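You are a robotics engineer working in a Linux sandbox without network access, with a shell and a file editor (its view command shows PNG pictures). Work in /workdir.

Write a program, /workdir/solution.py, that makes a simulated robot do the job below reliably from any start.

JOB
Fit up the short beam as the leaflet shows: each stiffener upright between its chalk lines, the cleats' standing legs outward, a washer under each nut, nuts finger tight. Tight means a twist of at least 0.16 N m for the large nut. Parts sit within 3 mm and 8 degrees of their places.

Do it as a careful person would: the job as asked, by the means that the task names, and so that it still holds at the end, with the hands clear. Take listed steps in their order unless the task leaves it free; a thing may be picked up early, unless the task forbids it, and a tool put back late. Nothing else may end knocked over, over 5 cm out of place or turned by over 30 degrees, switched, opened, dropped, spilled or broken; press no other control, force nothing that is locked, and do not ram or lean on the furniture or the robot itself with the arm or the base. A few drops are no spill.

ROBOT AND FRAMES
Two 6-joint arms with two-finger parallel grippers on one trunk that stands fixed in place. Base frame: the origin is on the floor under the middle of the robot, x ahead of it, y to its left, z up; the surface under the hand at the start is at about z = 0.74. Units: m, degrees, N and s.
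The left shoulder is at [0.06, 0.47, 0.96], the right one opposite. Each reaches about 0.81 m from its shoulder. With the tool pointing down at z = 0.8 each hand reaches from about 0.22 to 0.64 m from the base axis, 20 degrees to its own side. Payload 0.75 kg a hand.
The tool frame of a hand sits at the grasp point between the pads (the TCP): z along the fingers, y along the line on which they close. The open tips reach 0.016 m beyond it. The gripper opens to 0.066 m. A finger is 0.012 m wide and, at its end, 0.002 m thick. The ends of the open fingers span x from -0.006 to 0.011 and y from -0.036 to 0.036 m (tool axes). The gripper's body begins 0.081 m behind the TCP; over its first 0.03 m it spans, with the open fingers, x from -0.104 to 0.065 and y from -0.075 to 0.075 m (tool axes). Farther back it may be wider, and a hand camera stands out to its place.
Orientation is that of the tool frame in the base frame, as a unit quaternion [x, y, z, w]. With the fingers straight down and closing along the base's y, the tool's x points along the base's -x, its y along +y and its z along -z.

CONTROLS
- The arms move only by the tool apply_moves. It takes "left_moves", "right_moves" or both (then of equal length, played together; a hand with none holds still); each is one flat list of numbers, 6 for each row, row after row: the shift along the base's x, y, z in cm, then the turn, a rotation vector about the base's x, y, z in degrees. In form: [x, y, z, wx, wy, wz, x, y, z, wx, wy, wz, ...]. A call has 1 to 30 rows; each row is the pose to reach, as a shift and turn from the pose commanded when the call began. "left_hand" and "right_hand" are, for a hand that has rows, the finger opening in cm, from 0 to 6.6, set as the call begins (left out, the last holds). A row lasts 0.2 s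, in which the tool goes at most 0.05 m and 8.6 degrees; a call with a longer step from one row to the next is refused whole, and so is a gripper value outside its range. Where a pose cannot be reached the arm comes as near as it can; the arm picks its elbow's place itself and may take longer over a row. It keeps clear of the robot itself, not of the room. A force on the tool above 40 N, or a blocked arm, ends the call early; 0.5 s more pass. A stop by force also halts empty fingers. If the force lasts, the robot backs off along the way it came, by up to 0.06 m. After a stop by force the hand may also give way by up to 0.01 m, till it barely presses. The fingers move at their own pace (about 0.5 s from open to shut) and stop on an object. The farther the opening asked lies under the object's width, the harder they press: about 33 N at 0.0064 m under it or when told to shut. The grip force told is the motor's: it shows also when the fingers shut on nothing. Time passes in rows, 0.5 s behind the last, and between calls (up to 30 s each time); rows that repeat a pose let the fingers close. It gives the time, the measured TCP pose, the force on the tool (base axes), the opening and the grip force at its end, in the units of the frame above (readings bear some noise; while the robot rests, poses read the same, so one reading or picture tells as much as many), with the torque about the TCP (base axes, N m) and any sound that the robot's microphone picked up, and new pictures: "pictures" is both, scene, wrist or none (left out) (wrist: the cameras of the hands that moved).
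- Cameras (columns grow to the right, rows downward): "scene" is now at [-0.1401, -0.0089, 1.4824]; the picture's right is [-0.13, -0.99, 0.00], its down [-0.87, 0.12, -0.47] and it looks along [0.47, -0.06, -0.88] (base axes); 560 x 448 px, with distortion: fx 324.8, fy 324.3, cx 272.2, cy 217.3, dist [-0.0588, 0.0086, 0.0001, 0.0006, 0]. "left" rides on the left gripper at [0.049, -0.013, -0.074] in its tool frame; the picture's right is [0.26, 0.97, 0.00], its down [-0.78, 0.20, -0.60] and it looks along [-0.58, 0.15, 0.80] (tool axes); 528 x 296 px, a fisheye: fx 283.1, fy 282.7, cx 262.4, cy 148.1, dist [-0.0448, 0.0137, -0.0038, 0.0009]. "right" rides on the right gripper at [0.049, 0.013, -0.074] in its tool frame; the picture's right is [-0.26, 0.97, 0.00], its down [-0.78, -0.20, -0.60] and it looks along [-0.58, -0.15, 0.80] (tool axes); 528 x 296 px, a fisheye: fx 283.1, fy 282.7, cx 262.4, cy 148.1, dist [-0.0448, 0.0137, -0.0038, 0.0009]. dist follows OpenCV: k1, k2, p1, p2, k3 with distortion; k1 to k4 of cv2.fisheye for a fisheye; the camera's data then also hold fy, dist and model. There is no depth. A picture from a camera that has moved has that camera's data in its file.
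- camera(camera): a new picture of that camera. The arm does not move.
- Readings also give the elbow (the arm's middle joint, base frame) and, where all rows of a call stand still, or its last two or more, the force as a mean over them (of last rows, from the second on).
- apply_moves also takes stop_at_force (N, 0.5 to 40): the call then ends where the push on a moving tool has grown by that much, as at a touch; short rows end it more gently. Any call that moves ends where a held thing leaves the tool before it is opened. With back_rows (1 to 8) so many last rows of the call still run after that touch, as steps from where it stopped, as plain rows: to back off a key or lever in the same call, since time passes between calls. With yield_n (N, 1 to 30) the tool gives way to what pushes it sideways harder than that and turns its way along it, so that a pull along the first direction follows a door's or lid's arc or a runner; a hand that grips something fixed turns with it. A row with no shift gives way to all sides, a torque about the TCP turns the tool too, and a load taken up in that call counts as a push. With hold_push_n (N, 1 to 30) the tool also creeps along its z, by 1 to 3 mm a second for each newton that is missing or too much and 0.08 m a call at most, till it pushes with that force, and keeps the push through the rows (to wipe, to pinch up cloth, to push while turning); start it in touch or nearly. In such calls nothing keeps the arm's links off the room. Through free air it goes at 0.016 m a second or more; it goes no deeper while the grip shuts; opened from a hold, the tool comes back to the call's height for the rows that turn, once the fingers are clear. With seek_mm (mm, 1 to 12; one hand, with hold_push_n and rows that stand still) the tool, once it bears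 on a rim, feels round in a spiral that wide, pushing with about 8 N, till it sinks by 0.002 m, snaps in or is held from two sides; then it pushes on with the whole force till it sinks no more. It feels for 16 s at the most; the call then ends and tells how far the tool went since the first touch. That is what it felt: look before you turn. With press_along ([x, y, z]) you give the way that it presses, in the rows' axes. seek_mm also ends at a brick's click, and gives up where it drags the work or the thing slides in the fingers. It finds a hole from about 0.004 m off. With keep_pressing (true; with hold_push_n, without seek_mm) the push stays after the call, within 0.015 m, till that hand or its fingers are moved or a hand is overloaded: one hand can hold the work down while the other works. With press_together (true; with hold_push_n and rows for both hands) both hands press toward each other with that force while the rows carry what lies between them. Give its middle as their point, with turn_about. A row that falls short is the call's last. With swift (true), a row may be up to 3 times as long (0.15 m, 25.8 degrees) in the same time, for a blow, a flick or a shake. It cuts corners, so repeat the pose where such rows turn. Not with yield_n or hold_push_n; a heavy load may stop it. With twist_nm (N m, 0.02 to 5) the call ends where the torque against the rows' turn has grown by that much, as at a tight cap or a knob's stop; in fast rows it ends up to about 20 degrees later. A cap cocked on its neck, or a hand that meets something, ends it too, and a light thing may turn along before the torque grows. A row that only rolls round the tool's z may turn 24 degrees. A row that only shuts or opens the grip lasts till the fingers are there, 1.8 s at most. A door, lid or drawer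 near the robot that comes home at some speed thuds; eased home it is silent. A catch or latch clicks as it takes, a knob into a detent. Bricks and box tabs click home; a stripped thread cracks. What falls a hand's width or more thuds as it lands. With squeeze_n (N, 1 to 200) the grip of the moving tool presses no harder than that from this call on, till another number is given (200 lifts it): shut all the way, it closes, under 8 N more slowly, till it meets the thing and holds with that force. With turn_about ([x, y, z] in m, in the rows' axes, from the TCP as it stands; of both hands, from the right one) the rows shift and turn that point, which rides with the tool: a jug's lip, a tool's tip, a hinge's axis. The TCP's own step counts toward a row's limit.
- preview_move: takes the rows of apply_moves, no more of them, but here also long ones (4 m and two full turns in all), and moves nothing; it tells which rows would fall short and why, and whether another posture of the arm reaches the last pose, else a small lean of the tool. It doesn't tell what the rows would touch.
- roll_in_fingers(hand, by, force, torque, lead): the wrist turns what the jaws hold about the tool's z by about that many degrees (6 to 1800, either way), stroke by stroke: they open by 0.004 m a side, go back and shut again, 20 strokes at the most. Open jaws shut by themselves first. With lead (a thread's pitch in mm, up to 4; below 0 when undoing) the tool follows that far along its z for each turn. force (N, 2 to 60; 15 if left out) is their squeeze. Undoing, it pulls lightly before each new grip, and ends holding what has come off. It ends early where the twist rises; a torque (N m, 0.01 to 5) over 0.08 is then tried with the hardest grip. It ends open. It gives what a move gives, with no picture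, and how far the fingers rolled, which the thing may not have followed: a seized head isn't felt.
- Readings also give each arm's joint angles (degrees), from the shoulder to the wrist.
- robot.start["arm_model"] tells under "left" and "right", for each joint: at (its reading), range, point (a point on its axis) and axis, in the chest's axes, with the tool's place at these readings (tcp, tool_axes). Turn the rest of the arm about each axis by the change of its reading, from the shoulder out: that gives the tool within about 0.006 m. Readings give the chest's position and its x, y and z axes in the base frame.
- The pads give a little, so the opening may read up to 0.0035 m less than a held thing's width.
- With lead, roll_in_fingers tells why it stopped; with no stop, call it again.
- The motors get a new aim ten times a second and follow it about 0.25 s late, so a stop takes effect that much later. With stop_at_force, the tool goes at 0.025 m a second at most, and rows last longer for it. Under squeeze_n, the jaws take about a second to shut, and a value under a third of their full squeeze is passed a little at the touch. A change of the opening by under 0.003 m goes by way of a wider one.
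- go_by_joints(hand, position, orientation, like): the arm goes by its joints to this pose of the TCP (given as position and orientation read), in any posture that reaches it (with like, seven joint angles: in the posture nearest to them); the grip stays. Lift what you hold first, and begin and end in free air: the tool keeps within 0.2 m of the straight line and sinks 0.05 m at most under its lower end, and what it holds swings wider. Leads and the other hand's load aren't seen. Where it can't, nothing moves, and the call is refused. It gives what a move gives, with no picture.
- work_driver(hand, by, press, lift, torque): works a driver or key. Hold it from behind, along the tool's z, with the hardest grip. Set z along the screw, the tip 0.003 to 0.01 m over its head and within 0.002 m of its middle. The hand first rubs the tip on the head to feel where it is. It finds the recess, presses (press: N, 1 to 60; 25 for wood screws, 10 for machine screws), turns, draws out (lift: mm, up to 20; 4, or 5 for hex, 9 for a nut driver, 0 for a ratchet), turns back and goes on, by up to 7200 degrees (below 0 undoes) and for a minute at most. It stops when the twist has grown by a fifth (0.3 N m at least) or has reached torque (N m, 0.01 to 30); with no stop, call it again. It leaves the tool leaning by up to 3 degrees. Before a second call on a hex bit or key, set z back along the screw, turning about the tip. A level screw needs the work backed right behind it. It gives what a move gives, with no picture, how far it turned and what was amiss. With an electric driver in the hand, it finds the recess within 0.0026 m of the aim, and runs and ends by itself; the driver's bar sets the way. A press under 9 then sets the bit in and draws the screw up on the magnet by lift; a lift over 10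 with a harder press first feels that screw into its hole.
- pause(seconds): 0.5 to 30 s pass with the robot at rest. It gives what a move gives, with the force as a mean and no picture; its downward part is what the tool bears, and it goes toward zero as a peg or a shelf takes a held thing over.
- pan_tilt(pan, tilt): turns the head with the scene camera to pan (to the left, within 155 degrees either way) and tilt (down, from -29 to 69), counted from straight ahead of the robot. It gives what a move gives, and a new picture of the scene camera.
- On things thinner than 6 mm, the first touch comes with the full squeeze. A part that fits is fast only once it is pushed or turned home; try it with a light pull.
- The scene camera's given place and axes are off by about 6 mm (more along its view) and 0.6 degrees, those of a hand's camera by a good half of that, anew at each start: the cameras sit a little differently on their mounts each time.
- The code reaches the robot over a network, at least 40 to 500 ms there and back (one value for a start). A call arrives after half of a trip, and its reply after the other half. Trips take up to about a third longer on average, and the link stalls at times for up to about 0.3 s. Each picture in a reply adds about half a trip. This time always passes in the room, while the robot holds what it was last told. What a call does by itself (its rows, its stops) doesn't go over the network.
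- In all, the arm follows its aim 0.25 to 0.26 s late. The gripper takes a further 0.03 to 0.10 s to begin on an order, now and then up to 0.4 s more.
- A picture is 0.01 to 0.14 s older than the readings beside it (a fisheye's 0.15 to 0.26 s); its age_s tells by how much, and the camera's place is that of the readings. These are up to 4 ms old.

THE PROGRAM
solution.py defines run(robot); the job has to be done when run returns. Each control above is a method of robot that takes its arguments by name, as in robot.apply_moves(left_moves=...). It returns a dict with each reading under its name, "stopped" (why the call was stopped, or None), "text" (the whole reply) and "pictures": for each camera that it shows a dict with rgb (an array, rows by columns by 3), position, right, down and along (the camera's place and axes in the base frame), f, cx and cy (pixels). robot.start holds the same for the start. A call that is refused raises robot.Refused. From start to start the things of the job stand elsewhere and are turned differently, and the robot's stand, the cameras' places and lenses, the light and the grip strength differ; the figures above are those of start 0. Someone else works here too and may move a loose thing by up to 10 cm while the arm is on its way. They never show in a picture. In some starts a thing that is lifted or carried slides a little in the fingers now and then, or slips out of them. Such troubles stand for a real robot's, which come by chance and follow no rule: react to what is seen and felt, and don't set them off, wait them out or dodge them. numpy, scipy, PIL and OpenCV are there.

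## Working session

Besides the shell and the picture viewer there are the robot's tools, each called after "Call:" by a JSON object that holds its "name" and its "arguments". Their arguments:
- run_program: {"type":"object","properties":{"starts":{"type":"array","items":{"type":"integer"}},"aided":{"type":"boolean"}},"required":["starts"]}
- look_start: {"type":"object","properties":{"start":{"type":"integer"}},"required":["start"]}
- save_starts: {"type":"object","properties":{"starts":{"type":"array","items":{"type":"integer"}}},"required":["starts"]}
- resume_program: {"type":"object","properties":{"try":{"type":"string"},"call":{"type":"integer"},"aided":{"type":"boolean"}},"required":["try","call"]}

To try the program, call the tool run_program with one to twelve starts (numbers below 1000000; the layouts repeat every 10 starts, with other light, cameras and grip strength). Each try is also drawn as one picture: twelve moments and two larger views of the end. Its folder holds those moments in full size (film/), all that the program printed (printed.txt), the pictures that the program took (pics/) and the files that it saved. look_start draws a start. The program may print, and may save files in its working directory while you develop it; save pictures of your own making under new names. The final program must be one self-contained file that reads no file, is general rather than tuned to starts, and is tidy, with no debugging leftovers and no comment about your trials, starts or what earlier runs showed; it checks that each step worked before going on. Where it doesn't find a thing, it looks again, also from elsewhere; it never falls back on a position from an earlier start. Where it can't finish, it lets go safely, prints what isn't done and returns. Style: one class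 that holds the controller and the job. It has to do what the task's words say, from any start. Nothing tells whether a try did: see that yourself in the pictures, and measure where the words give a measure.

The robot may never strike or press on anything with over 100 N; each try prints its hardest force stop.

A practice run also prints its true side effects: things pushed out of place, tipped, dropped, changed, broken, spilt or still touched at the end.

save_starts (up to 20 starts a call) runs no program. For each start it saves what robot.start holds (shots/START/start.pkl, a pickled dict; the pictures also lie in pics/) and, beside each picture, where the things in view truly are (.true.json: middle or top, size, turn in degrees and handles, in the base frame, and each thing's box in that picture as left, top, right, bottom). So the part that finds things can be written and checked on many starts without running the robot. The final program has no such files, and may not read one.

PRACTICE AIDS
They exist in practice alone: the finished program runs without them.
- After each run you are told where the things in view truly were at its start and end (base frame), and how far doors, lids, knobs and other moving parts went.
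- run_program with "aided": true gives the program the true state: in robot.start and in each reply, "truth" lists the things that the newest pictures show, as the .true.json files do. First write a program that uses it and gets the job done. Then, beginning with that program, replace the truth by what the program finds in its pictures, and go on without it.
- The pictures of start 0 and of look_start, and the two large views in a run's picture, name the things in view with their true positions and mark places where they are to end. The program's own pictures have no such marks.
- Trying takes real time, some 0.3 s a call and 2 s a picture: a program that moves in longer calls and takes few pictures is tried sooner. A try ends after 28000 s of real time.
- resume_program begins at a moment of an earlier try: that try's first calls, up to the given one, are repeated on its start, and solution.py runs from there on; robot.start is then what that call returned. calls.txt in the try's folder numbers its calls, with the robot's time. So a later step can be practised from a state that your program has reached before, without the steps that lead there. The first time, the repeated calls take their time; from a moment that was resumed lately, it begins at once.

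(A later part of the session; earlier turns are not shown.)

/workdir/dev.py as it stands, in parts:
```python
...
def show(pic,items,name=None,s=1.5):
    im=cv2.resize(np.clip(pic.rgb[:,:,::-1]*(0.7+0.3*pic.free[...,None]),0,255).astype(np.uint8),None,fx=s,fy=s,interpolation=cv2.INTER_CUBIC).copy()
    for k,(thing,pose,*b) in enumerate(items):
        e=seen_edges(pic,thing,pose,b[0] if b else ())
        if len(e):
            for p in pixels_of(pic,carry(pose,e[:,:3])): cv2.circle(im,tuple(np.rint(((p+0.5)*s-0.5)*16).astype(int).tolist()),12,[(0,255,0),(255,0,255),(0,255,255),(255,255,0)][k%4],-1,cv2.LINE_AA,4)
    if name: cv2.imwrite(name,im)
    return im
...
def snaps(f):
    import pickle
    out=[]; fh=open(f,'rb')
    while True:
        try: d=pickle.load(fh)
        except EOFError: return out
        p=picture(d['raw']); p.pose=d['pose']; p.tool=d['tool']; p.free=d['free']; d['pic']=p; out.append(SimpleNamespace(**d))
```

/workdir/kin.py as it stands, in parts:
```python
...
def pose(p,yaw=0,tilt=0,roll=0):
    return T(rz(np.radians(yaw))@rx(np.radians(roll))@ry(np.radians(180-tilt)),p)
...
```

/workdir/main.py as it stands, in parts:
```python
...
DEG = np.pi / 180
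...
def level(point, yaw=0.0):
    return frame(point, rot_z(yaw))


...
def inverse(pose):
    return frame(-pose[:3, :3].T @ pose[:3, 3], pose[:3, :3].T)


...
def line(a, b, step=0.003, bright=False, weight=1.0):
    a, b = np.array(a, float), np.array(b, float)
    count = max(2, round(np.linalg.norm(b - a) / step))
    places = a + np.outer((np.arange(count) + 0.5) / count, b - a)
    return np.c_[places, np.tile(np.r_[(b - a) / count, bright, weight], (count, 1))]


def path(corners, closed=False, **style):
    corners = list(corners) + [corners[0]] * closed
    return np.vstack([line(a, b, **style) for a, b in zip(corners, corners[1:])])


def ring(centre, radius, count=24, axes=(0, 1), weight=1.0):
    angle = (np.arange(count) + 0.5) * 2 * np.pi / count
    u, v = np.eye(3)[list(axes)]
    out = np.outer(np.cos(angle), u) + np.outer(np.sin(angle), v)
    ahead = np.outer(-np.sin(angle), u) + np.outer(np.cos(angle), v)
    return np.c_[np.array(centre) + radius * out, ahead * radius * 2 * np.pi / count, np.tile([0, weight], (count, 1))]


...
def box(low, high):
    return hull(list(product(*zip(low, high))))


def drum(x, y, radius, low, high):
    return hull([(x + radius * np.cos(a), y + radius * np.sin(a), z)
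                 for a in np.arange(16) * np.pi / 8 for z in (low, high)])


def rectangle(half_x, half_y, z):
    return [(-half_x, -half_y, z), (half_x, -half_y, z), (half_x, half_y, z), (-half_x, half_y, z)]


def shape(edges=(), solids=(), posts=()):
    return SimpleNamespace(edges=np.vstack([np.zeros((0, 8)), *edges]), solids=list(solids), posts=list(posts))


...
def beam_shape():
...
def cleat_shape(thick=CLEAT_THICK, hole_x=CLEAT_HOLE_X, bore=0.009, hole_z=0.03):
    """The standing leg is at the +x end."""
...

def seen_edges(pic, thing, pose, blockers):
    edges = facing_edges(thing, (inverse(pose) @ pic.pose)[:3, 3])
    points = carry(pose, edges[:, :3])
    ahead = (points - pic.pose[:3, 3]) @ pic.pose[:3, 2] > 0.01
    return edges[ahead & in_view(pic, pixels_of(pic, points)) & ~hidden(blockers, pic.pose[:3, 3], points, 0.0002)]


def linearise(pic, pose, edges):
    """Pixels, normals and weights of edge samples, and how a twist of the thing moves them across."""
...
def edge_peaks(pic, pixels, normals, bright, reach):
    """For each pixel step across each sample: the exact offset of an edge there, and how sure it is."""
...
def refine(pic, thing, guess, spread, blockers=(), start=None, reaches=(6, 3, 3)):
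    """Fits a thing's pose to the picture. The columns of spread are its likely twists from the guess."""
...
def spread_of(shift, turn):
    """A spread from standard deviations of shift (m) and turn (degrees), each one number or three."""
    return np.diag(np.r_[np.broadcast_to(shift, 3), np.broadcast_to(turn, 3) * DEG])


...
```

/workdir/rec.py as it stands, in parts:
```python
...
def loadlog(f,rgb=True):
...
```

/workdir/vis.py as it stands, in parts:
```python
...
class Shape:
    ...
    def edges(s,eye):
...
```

View /workdir/runs/006_start0/film.png

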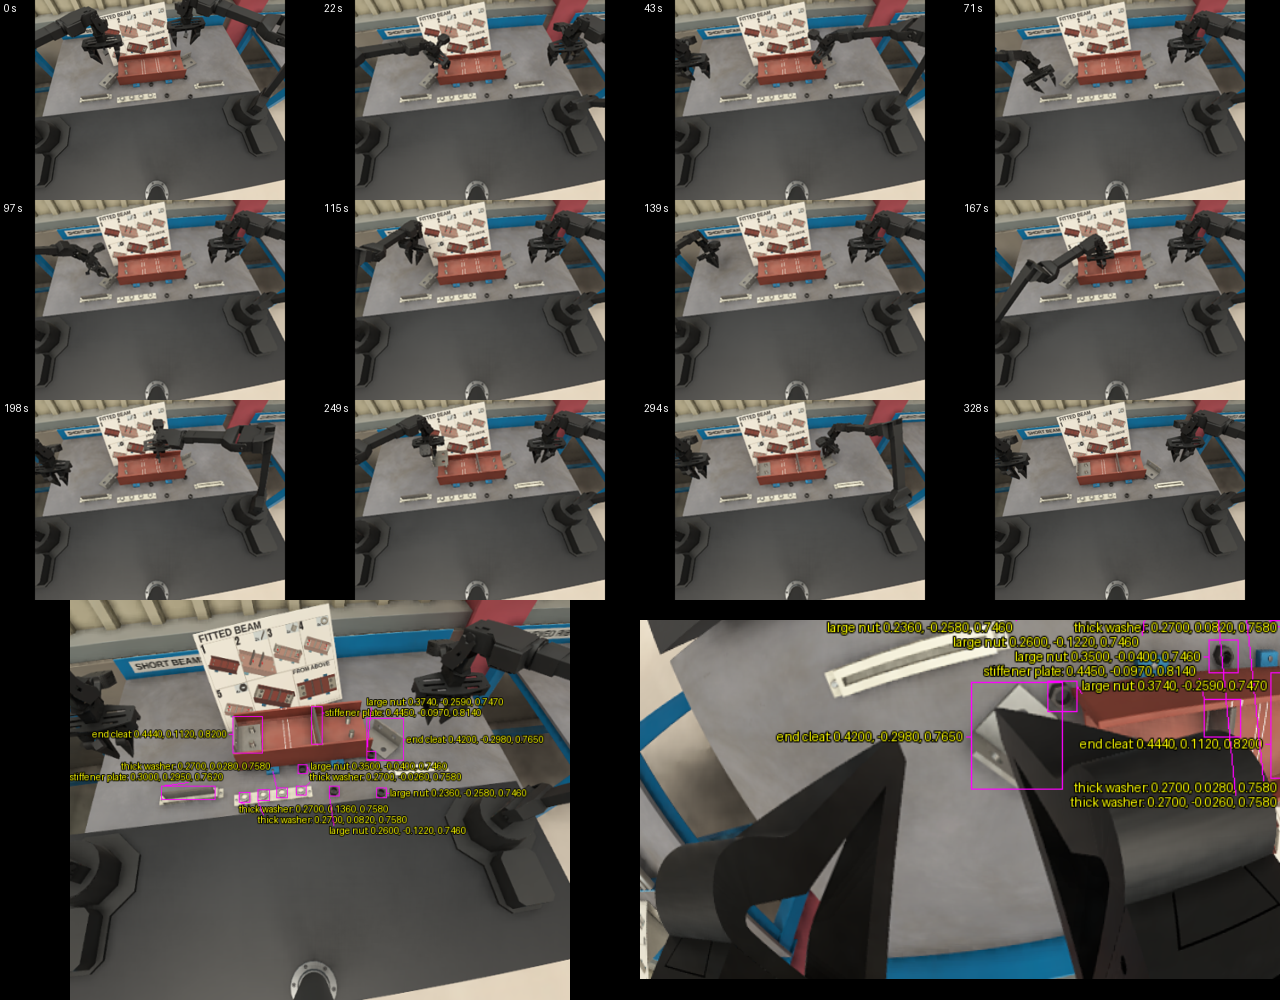

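```bash
cd /workdir && python3 -c "
from dev import *
from rec import *
L=loadlog('runs/006_start0/log.pkl',False)
keys=set(L[1][2].keys())
for i,(n,kw,r) in enumerate(L[:45]):
    if i>=14: print(i,n,len(kw.get('left_moves',[]))//6,np.array(r['left_position'])*1000,r['left_joint angles'],r['stopped'],{k:v for k,v in r.items() if k not in keys and 'mean' not in k and 'allow' not in k})
allk=set()
for n,kw,r in L: allk|=set(r.keys())
print(allk)
print([ (j['range'],j['at']) for j in L[0][2]['arm_model']['left']['joints']] if 'joints' in L[0][2]['arm_model']['left'] else L[0][2]['arm_model']['left'])
"
```

```text
14 apply_moves 0 [281.3 356.1 998.4] [29.3, -19.4, 0.0, 121.9, -2.6, 77.8, 28.6] None {}
15 apply_moves 19 [299.6 306.9 841.6] [35.8, 3.9, 0.0, 131.6, -3.1, 44.5, -55.2] None {}
16 apply_moves 10 [289.1 364.4 827.7] [-0.9, 4.9, 0.0, 144.8, 49.8, 45.6, -134.9] None {}
17 apply_moves 21 [277.3 292.5 841. ] [45.2, -1.0, 0.0, 139.4, -14.8, 35.1, 53.4] None {}
18 apply_moves 26 [314.7 319.  839.2] [25.7, 6.8, 0.0, 128.6, 9.9, 48.0, -114.4] None {}
19 apply_moves 29 [313.1 302.  841.5] [26.9, 10.7, 0.0, 123.1, 12.3, 55.2, 46.3] None {}
20 apply_moves 11 [250.8 132.3 829.5] [66.2, 17.8, 0.0, 114.7, -16.1, 44.0, 74.6] None {}
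21 apply_moves 21 [258.6 211.2 826.8] [36.4, 7.0, 0.0, 141.7, 69.5, 28.8, -119.3] None {}
22 apply_moves 14 [277.1  76.6 832.2] [60.8, 34.1, 0.0, 84.9, 0.8, 69.9, 18.3] None {}
23 apply_moves 12 [223.1  31.9 831.2] [72.3, 20.0, 0.0, 119.3, -46.8, 8.8, 53.0] None {}
24 apply_moves 14 [223.4  31.8 831.5] [72.3, 19.9, 0.0, 119.3, -47.7, 8.8, 53.8] None {'left hand out of reach, approached as far as the arm can': "row 1 (row 1: the arm would meet the robot's body; short by 0.004 m and 0.0 degrees)"}
25 apply_moves 12 [228.   13.4 917.1] [57.5, 19.1, 0.0, 100.1, 42.9, 49.4, -93.7] None {}
26 apply_moves 30 [389.2 210.1 844.5] [26.8, 19.6, 0.0, 112.0, 36.3, 45.0, -56.3] None {}
27 apply_moves 2 [389.2 210.5 844.5] [26.8, 19.5, 0.0, 112.1, 36.1, 45.0, -56.0] None {}
28 apply_moves 18 [414.9 266.4 863.7] [23.4, 36.1, 0.0, 79.7, 13.2, 91.2, -131.0] None {}
29 apply_moves 13 [460.9 266.1 861.6] [27.7, 48.7, 0.0, 57.0, -1.7, 105.7, -159.9] None {}
30 apply_moves 30 [468.5 263.6 880.1] [30.9, 50.9, 0.0, 50.3, -10.1, 111.7, -174.9] None {'left hand out of reach, approached as far as the arm can': 'row 3 (row 3: joint 6 at its end (1 is at the shoulder); short by 0.002 m and 4.0 degrees)'}
31 apply_moves 3 [465.8 260.3 881.5] [30.8, 51.2, 0.0, 49.5, -8.8, 112.8, -169.7] None {}
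32 apply_moves 30 [468.8 263.4 880.2] [30.8, 51.2, 0.0, 49.7, -10.0, 112.3, -175.1] None {'left hand out of reach, approached as far as the arm can': 'row 2 (row 2: joint 6 at its end (1 is at the shoulder); short by 0.007 m and 10.0 degrees)'}
33 apply_moves 8 [406.8 279.8 868. ] [28.0, 33.1, 0.0, 82.9, 1.4, 90.0, -137.1] None {}
34 apply_moves 23 [471.8 278.2 868.6] [28.6, 50.9, 0.0, 52.4, -8.8, 109.9, -175.1] None {'left hand out of reach, approached as far as the arm can': 'row 6 (row 6: joint 6 at its end (1 is at the shoulder); short by 0.01 m and 6.0 degrees)'}
35 apply_moves 2 [466.3 271.5 869.2] [28.6, 51.1, 0.0, 52.0, -6.1, 110.8, -174.1] None {}
36 apply_moves 2 [466.5 271.5 869.3] [28.5, 51.1, 0.0, 51.9, -6.1, 110.8, -174.1] None {}
37 apply_moves 2 [466.7 271.4 869.3] [28.5, 51.2, 0.0, 51.9, -6.1, 110.8, -174.1] None {}
38 apply_moves 2 [466.8 271.4 869.3] [28.5, 51.2, 0.0, 51.8, -6.1, 110.8, -174.1] None {}
39 apply_moves 2 [467.1 271.5 869.3] [28.5, 51.2, 0.0, 51.8, -6.1, 110.8, -174.1] None {}
40 apply_moves 30 [468.5 271.2 869.9] [28.5, 51.5, 0.0, 51.1, -6.3, 111.2, -175.0] None {'left hand out of reach, approached as far as the arm can': 'row 1 (row 1: joint 6 at its end (1 is at the shoulder); short by 0.011 m and 6.0 degrees)'}
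41 apply_moves 9 [420.2 278.2 828.2] [26.4, 40.9, 0.0, 78.0, 3.4, 89.9, -146.4] None {}
42 apply_moves 4 [419.5 278.8 828.1] [26.3, 40.6, 0.0, 78.4, 3.4, 89.6, -146.4] None {}
43 apply_moves 25 [473.  276.9 868.9] [27.0, 52.2, 0.0, 49.9, -4.8, 111.8, -175.0] None {'left hand out of reach, approached as far as the arm can': 'row 4 (row 4: joint 6 at its end (1 is at the shoulder); short by 0.006 m and 3.0 degrees)'}
44 apply_moves 30 [473.5 276.  869.5] [27.1, 52.2, 0.0, 49.6, -4.8, 111.9, -175.1] None {'left hand out of reach, approached as far as the arm can': 'row 1 (row 1: joint 6 at its end (1 is at the shoulder); short by 0.015 m and 8.0 degrees)'}
{"right joints allow a turn about the tool's z of", 'left_grip_width', 'head pan, tilt', "left joints allow a turn about the tool's z of", 'left_position', 'left hand out of reach, approached as far as the arm can', 'left_moment', 'right_mean force', 'truth', 'stopped in row 2 (right hand)', 'right_finger_force', 'left_joint angles', 'left_finger_force', 'right_grip_width', 'stops so far', 'stopped in row 8 (right hand)', 'right_joint angles', 'right_moment', 'stopped', 'chest axes', 'right_orientation', 'text', 'stopped in row 12 (right hand)', 'arm_model', 'pictures', 'chest position', 'time_s', 'right_elbow', 'stopped in row 18 (left hand)', 'left_orientation', 'left_force', 'left_elbow', 'left_mean force', 'right_force', 'stopped in row 7 (right hand)', 'right_position'}
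{'at': [51.29, 13.73, 0.0, 80.57, 0.02, 86.38, 51.2], 'range': [[-175.0, 175.0], [-104.0, 70.0], [0.0, 0.0], [2.0, 178.0], [-175.0, 175.0], [-105.0, 126.0], [-175.0, 175.0]], 'point': [[0.06, 0.47, -0.048], [0.06, 0.47, 0.0], [0.06, 0.47, 0.0], [0.1407, 0.3693, 0.2773], [0.2654, 0.2137, 0.2623], [0.3278, 0.1359, 0.2548], [0.327, 0.1368, 0.1501]], 'axis': [[0.0, 0.0, -1.0], [0.7803, 0.6254, 0.0], [0.0, 0.0, 0.0], [0.7803, 0.6254, 0.0], [-0.6237, 0.7781, 0.0749], [0.7803, 0.6255, -0.0003], [0.0076, -0.009, 0.9999]], 'slides': [False, False, False, False, False, False, False], 'tcp': [0.3264, 0.1377, 0.0551], 'tool_axes': [[-1.0, 0.0007, 0.0068], [0.0008, 1.0, 0.009], [-0.0068, 0.009, -0.9999]]}
```

```bash
cd /workdir && cat > t1.py <<'EOF'
from dev import *
S=snaps('runs/006_start0/snaps.pkl')
for i,s in enumerate(S): print(i,s.tag,s.hand,s.n,end=' | ')
def mont(ims,cols,name):
    while len(ims)%cols: ims.append(np.zeros_like(ims[0]))
    cv2.imwrite(name,np.vstack([np.hstack(ims[i:i+cols]) for i in range(0,len(ims),cols)]))
mont([s.raw['rgb'][:,:,::-1] for s in S[:15]],3,'v/a.png')
mont([s.raw['rgb'][:,:,::-1] for s in S if s.hand=='right' and 'plate' in s.tag][:10]+[s.raw['rgb'][:,:,::-1] for s in S if s.hand=='left' and 'cleat ' in s.tag][::2],3,'v/b.png')
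EOF
cat >> dev.py <<'EOF'
def mont(ims,cols,name):
    ims=list(ims)
    while len(ims)%cols: ims.append(np.zeros_like(ims[0]))
    cv2.imwrite(name,np.vstack([np.hstack(ims[i:i+cols]) for i in range(0,len(ims),cols)]))
EOF
python3 t1.py
```

```text
0 holder left 15 | 1 holder left 16 | 2 holder left 17 | 3 holder left 18 | 4 holder left 19 | 5 rack left 20 | 6 rack left 21 | 7 rack left 22 | 8 rack left 23 | 9 rack left 24 | 10 cleat left 27 | 11 cleat left 28 | 12 cleat left 29 | 13 cleat left 31 | 14 plate over left 34 | 15 plate down left 41 | 16 plate shut left 42 | 17 plate up left 43 | 18 plate up left 45 | 19 plate up left 47 | 20 plate beam left 49 | 21 plate beam left 51 | 22 plate in left 63 | 23 plate placed left 66 | 24 plate over right 69 | 25 plate down right 70 | 26 plate shut right 71 | 27 plate up right 72 | 28 plate up right 73 | 29 plate up right 74 | 30 plate beam right 75 | 31 plate beam right 76 | 32 plate in right 85 | 33 plate placed right 88 | 34 cleat over left 91 | 35 cleat down left 97 | 36 cleat shut left 98 | 37 cleat up left 99 | 38 cleat up left 100 | 39 cleat up left 101 | 40 cleat beam left 103 | 41 cleat beam left 104 | 42 cleat in left 110 | 43 cleat in left 111 | 44 cleat in left 112 | 45 cleat in left 113 | 46 cleat in left 114 | 47 cleat in left 115 | 48 cleat placed left 118 | 49 cleat over right 121 | 50 cleat down right 126 | 51 cleat shut right 127 | 52 cleat up right 128 | 53 cleat up right 129 | 54 cleat up right 130 | 55 cleat beam right 132 | 56 cleat beam right 133 | 57 cleat in right 139 | 58 cleat in right 140 | 59 cleat in right 141 | 60 cleat in right 142 | 61 cleat in right 143 | 62 cleat in right 144 | 63 cleat placed right 147 | 
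```

View /workdir/v/a.png

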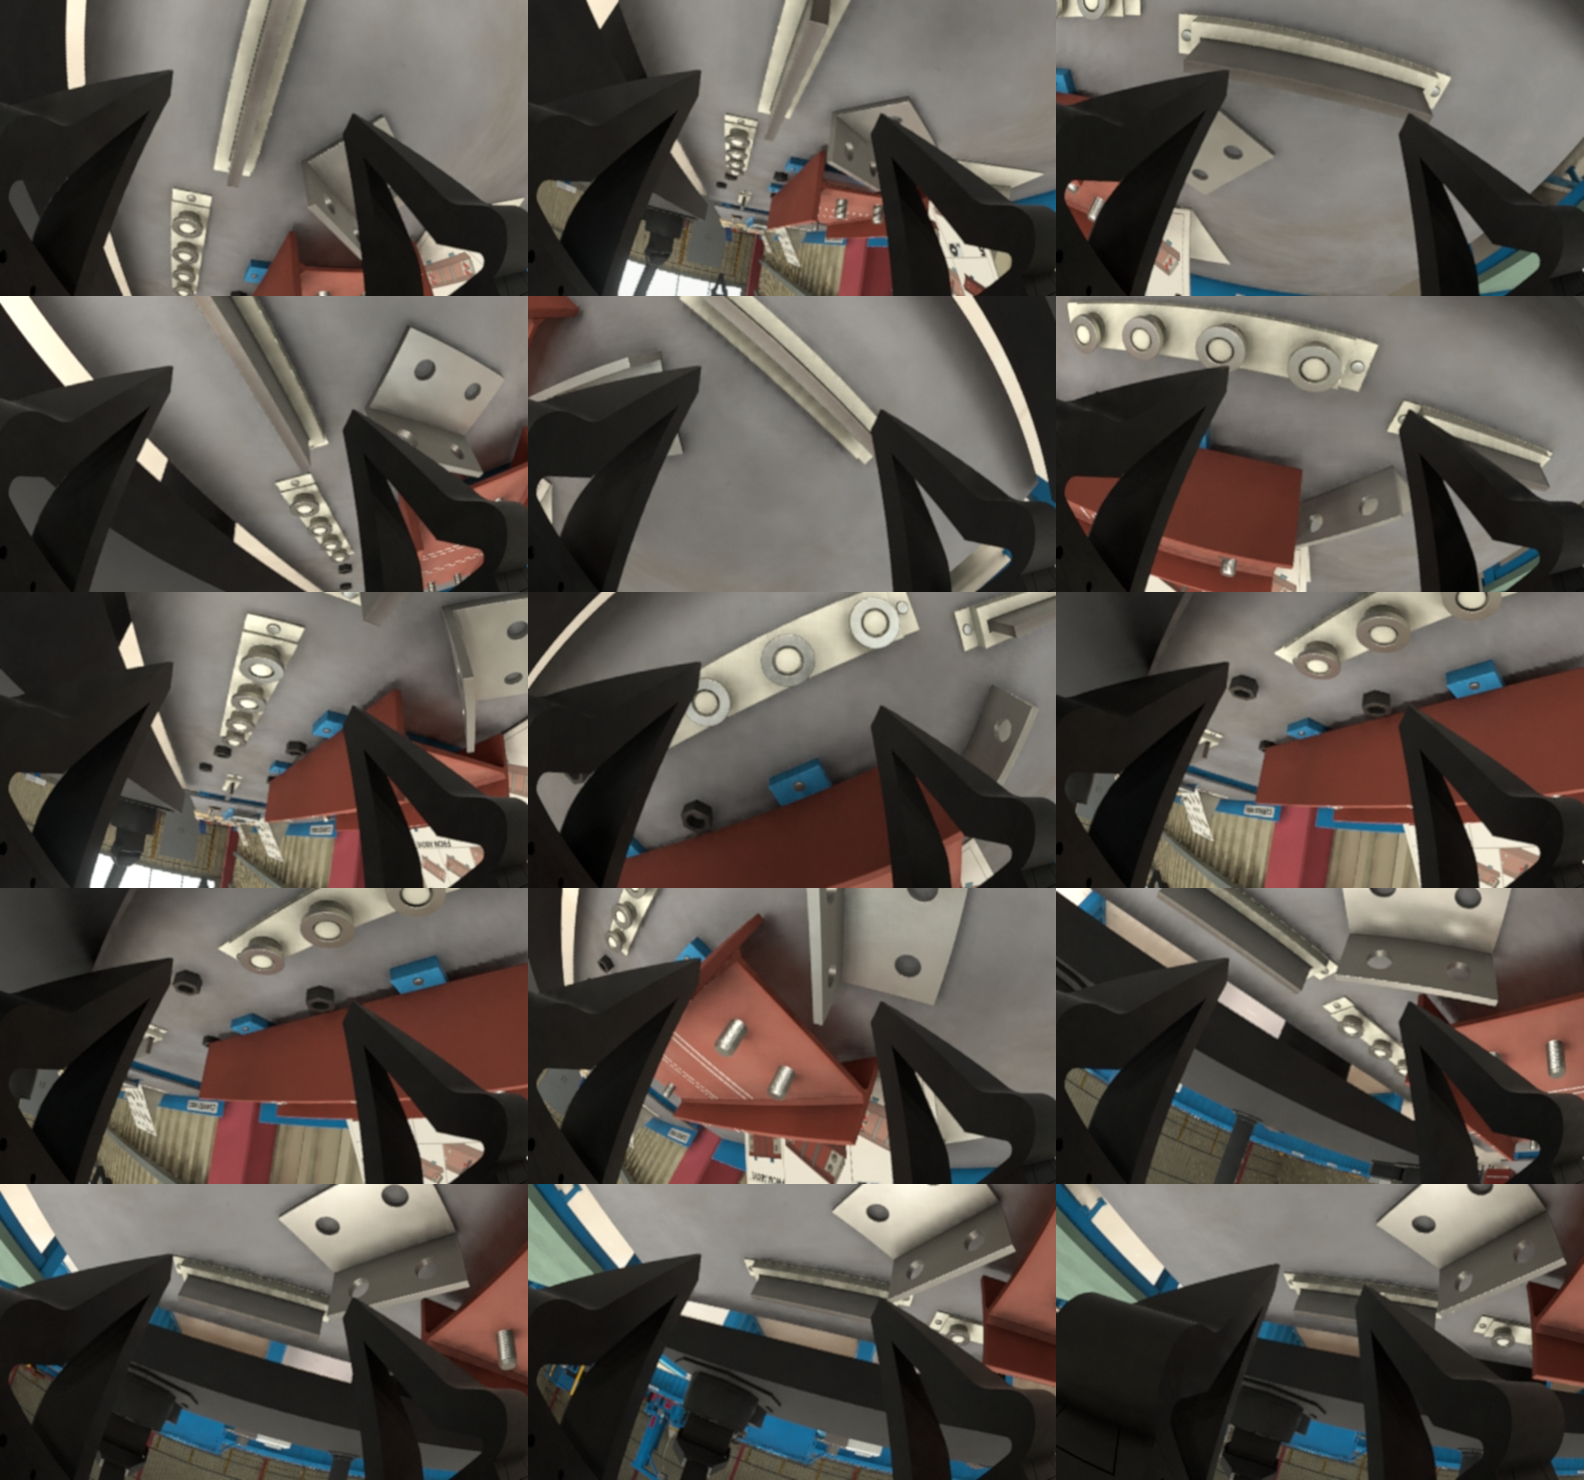

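View /workdir/v/b.png

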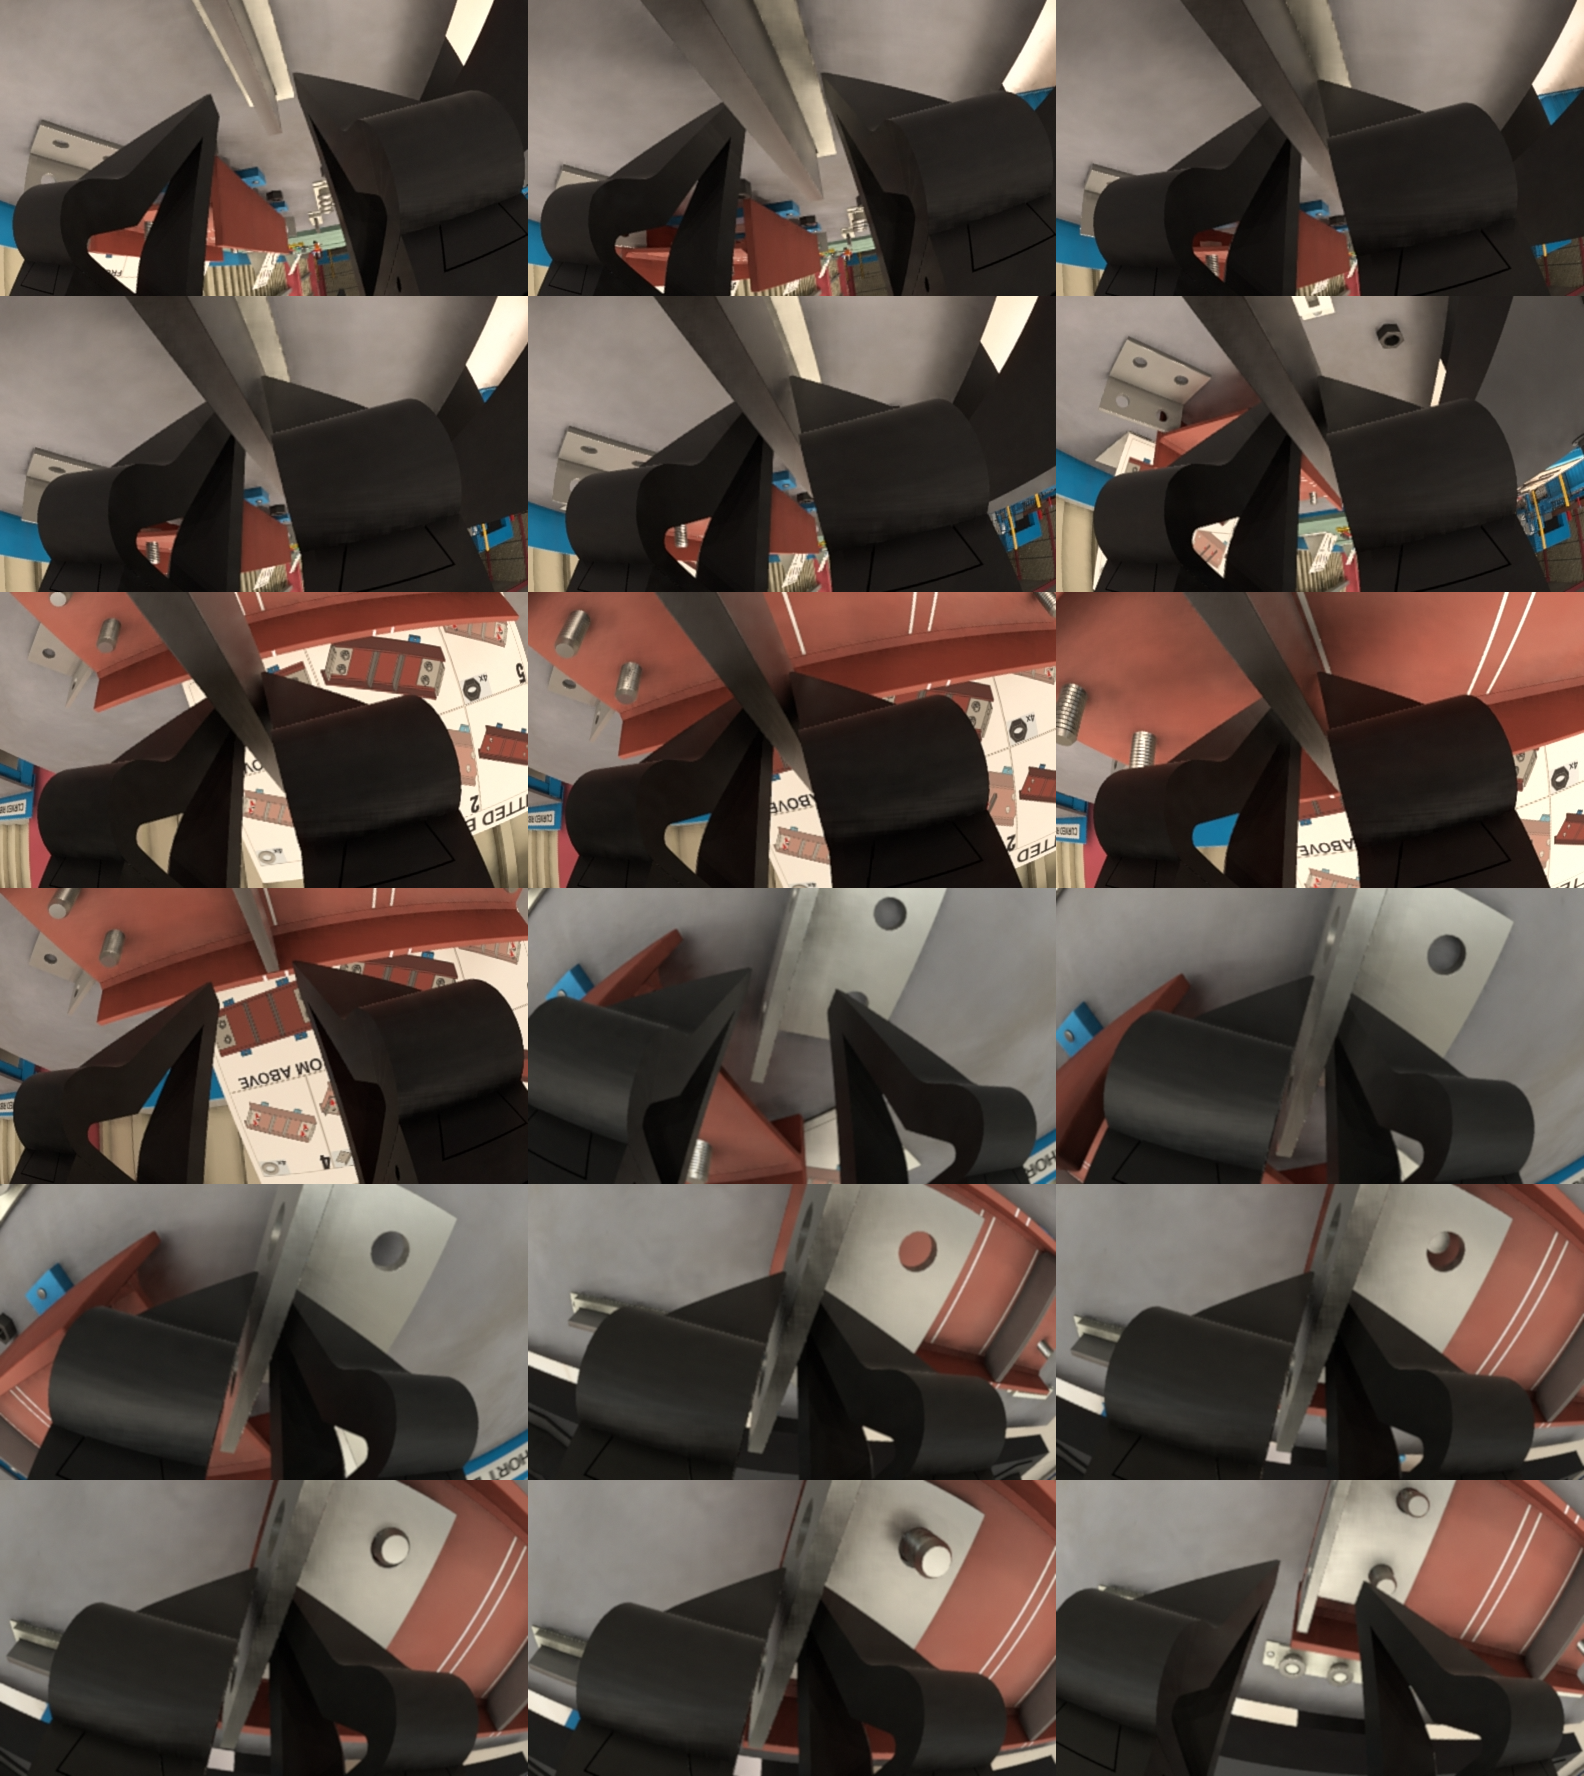

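```bash
cd /workdir && cat > t1.py <<'EOF'
from dev import *
S=snaps('runs/006_start0/snaps.pkl')
def crop(i,x,y,w=200,h=112,k=4): return cv2.resize(S[i].raw['rgb'][y:y+h,x:x+w,::-1],None,fx=k,fy=k,interpolation=cv2.INTER_CUBIC)
mont([crop(2,110,0),crop(2,240,20),crop(7,300,0),crop(6,160,15),crop(5,140,0),crop(3,170,90),crop(61,100,0),crop(8,180,0)],2,'v/a.png')
EOF
python3 t1.py
```

```text
(no output)
```

View /workdir/v/a.png

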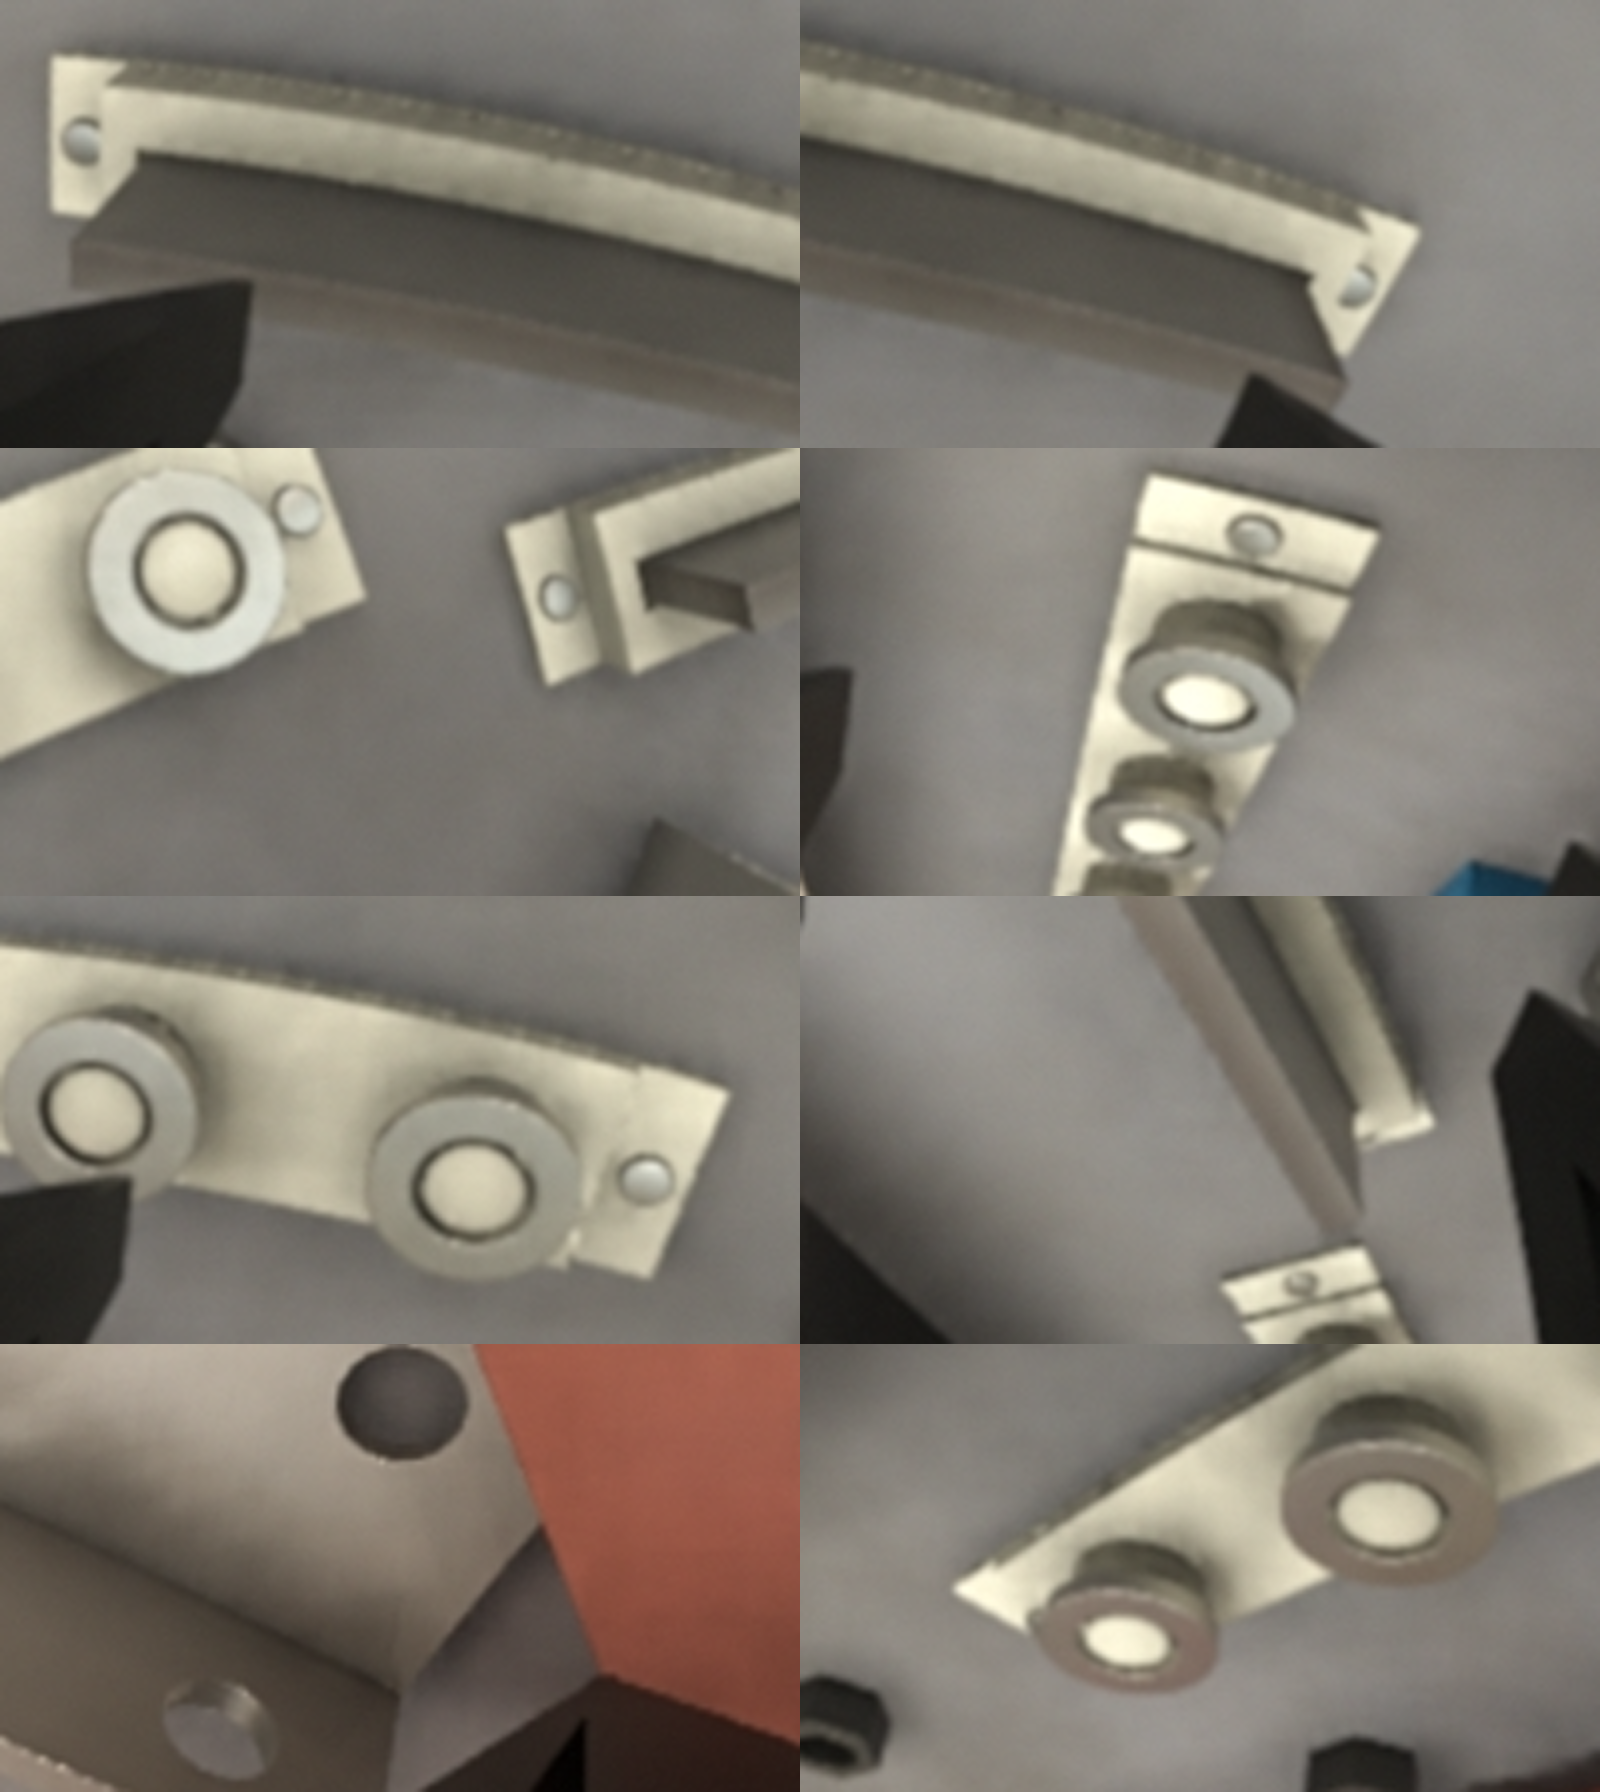

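```bash
cd /workdir && cat > ba.py <<'EOF'
from dev import *
def adjust(make,d,keys,obs,rounds=(8,6,4,3,3,2),prior=0.003):
    """obs: dicts(pic,guess,spread,blockers)."""
    d0=d; d=dict(d)
    for reach in rounds:
        H=np.eye(len(keys))/prior**2; g=np.array([d0[k]-d[k] for k in keys])/prior**2; sh=[]
        s=make(**d); alt=[make(**{**d,k:d[k]+1e-7}) for k in keys]
        big=SimpleNamespace(edges=np.hstack([s.edges]+[(a.edges[:,:3]-s.edges[:,:3])/1e-7 for a in alt]),solids=s.solids,posts=[])
        for o in obs:
            f=refine(o['pic'],s,o['guess'],o['spread'],o.get('blockers',()),o.get('u'),(reach,3))
            if f is None: continue
            o['u']=f.state; o['f']=f; e=seen_edges(o['pic'],big,f.pose,o.get('blockers',()))
            px,n,w,J=linearise(o['pic'],f.pose,e); off,sure,_=edge_peaks(o['pic'],px,n,e[:,6],reach)
            m=sure/(1+(off/max(reach/3,.7))**2)**2; b=np.arange(len(e)),m.argmax(1); r=off[b]; w=w*m[b]
            Jd=np.array([(J[:,:3]*e[:,8+3*i:11+3*i]).sum(1) for i in range(len(keys))]).T
            A=J@o['spread']; Q=np.linalg.inv((A.T*w)@A+np.eye(A.shape[1])); C=(Jd.T*w)@A
            H+=(Jd.T*w)@Jd-C@Q@C.T; g+=Jd.T@(w*r)-C@Q@(A.T@(w*r)-f.state); sh.append(f.share)
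        dd=np.linalg.solve(H,g)
        for k,x in zip(keys,dd): d[k]+=x
    print('share',np.round(sh,2).tolist(),{k:f'{d[k]*1000:.2f}({s*1000:.2f})' for k,s in zip(keys,np.sqrt(np.diag(np.linalg.inv(H))))})
    return d
EOF
cat > t1.py <<'EOF'
from ba import *
S=snaps('runs/006_start0/snaps.pkl'); beam=beam_shape()
def solids(sh,pose): return [p@inverse(pose) for p in sh.solids]
def holder(a,b,h,c,t,pa,pb,pz):
    pl=[(-pa,pz),(-pa,0.008),(pa,0.008),(pa,pz)]
    e=[path(rectangle(a,b,h),True),line((-a,b,0),(a,b,0),weight=.5),line((-a,-b,0),(a,-b,0),weight=.5)]
    for s in(-1,1):
        e+=[path([(s*a,-b,t),(s*c,-b,t),(s*c,b,t),(s*a,b,t)],True),line((-pa,s*pb,h),(pa,s*pb,h)),line((-pa,s*pb,pz),(pa,s*pb,pz)),line((s*pa,-pb,pz),(s*pa,pb,pz),.001)]
        for q in(-1,1): e+=[line((s*a,q*b,t),(s*a,q*b,h)),line((s*pa,q*pb,h),(s*pa,q*pb,pz))]
    return shape(e,[box((-a,-b,0),(a,b,h)),box((-pa,-pb,0),(pa,pb,pz))])
sp=spread_of((.0015,.0015,.0003),(.05,.05,.3))
obs=[dict(pic=S[i].pic,guess=level([.299,.297,.7395],np.pi/2),spread=sp) for i in(0,1,2,3,4,5,7)]+[dict(pic=S[i].pic,guess=level([.299,-.395,.7395],np.pi/2),spread=sp) for i in(24,)]
d=dict(a=.079,b=.015,h=.013,c=.092,t=.001,pa=.072,pb=.004,pz=.041)
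d=adjust(holder,d,list(d),obs); ims=[show(o['pic'],[(holder(**d),o['f'].pose)],s=1) for o in obs[:6]]
for o in obs: print(o['f'].pose[:3,3]*1000,end='')
def rack(a,b,h,c,t,ro,ri,rp,zt,zp,zb,pitch):
    e=[path(rectangle(a,b,h),True)];so=[box((-a,-b,0),(a,b,h))]
    for s in(-1,1): e+=[path([(s*a,-b,t),(s*c,-b,t),(s*c,b,t),(s*a,b,t)])]
    for k in range(4):
        x=(k-1.5)*pitch; e+=[ring((x,0,zt),ro,40),ring((x,0,zb),ro,40,weight=.5),ring((x,0,zt),ri,28),ring((x,0,zp),rp,28)]; so+=[drum(x,0,ro,zb,zt),drum(x,0,.011,0,zb)]
    return shape(e,so)
obs=[dict(pic=S[i].pic,guess=level([.269,.056,.7395],np.pi/2),spread=sp) for i in(0,3,5,6,7,8,9)]
d=dict(a=.101,b=.016,h=.003,c=.115,t=.001,ro=.015,ri=.0087,rp=.0073,zt=.020,zp=.020,zb=.016,pitch=.054)
d=adjust(rack,d,list(d),obs,rounds=(6,4,3,2,2,2)); ims+=[show(o['pic'],[(rack(**d),o['f'].pose)],s=1) for o in obs[1:]]
for o in obs: print(o['f'].pose[:3,3]*1000,end='')
sp=spread_of((.002,.002,.0005),(.1,.1,1))
obs=[dict(pic=S[i].pic,guess=level([.417,.221,.7395],-128*DEG),spread=sp,blockers=solids(beam,S[i].beam)) for i in(1,3,10,11,12,13,14,34,35,36)]
d=dict(thick=.006,hole_x=-.0125,bore=.009,hole_z=.03)
d=adjust(cleat_shape,d,list(d),obs); ims+=[show(o['pic'],[(cleat_shape(**d),o['f'].pose)],s=1) for o in obs[1:4]+obs[-3:]]
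for o in obs: print(o['f'].pose[:3,3]*1000,end='')
mont(ims,3,'v/a.png')
EOF
python3 t1.py
```

```text
share [0.77, 0.77, 0.94, 0.74, 0.75, 0.94, 0.85, 0.51] {'a': '80.66(0.34)', 'b': '15.23(0.05)', 'h': '11.25(0.31)', 'c': '94.75(0.39)', 't': '1.27(0.44)', 'pa': '72.28(0.30)', 'pb': '4.17(0.04)', 'pz': '39.70(0.28)'}
[298.5 297.8 739.5][299.8 297.  739.7][298.2 294.4 739.4][298.7 297.3 739.6][297.4 297.2 739.4][298.2 296.  739.5][297.6 297.  739.5][ 299.6 -394.8  739.6]share [0.62, 0.7, 0.84, 0.68, 0.66, 0.76, 0.78] {'a': '99.83(0.37)', 'b': '16.58(0.11)', 'h': '4.53(0.44)', 'c': '114.52(0.37)', 't': '1.63(0.47)', 'ro': '15.01(0.07)', 'ri': '8.64(0.07)', 'rp': '7.30(3.00)', 'zt': '20.59(0.37)', 'zp': '20.00(3.00)', 'zb': '17.04(0.42)', 'pitch': '53.71(0.17)'}
[267.8  55.6 739.5][271.4  55.5 739.5][267.7  54.5 739.3][268.6  54.9 739.7][267.8  54.7 739.9][268.6  55.1 739.2][269.8  55.2 739.3]share [0.91, 0.87, 0.96, 0.98, 0.97, 0.91, 0.95, 0.88, 0.87, 0.94] {'thick': '5.96(0.06)', 'hole_x': '-12.45(0.06)', 'bore': '8.88(0.03)', 'hole_z': '31.40(0.24)'}
[418.  217.8 740.3][417.9 219.4 739.8][415.7 219.1 740. ][417.1 218.8 740.5][416.5 218.2 739.8][416.8 217.8 740.2][417.3 218.1 740.1][415.7 220.1 740.1][415.9 220.3 740.3][416.5 220.9 740.2]
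```

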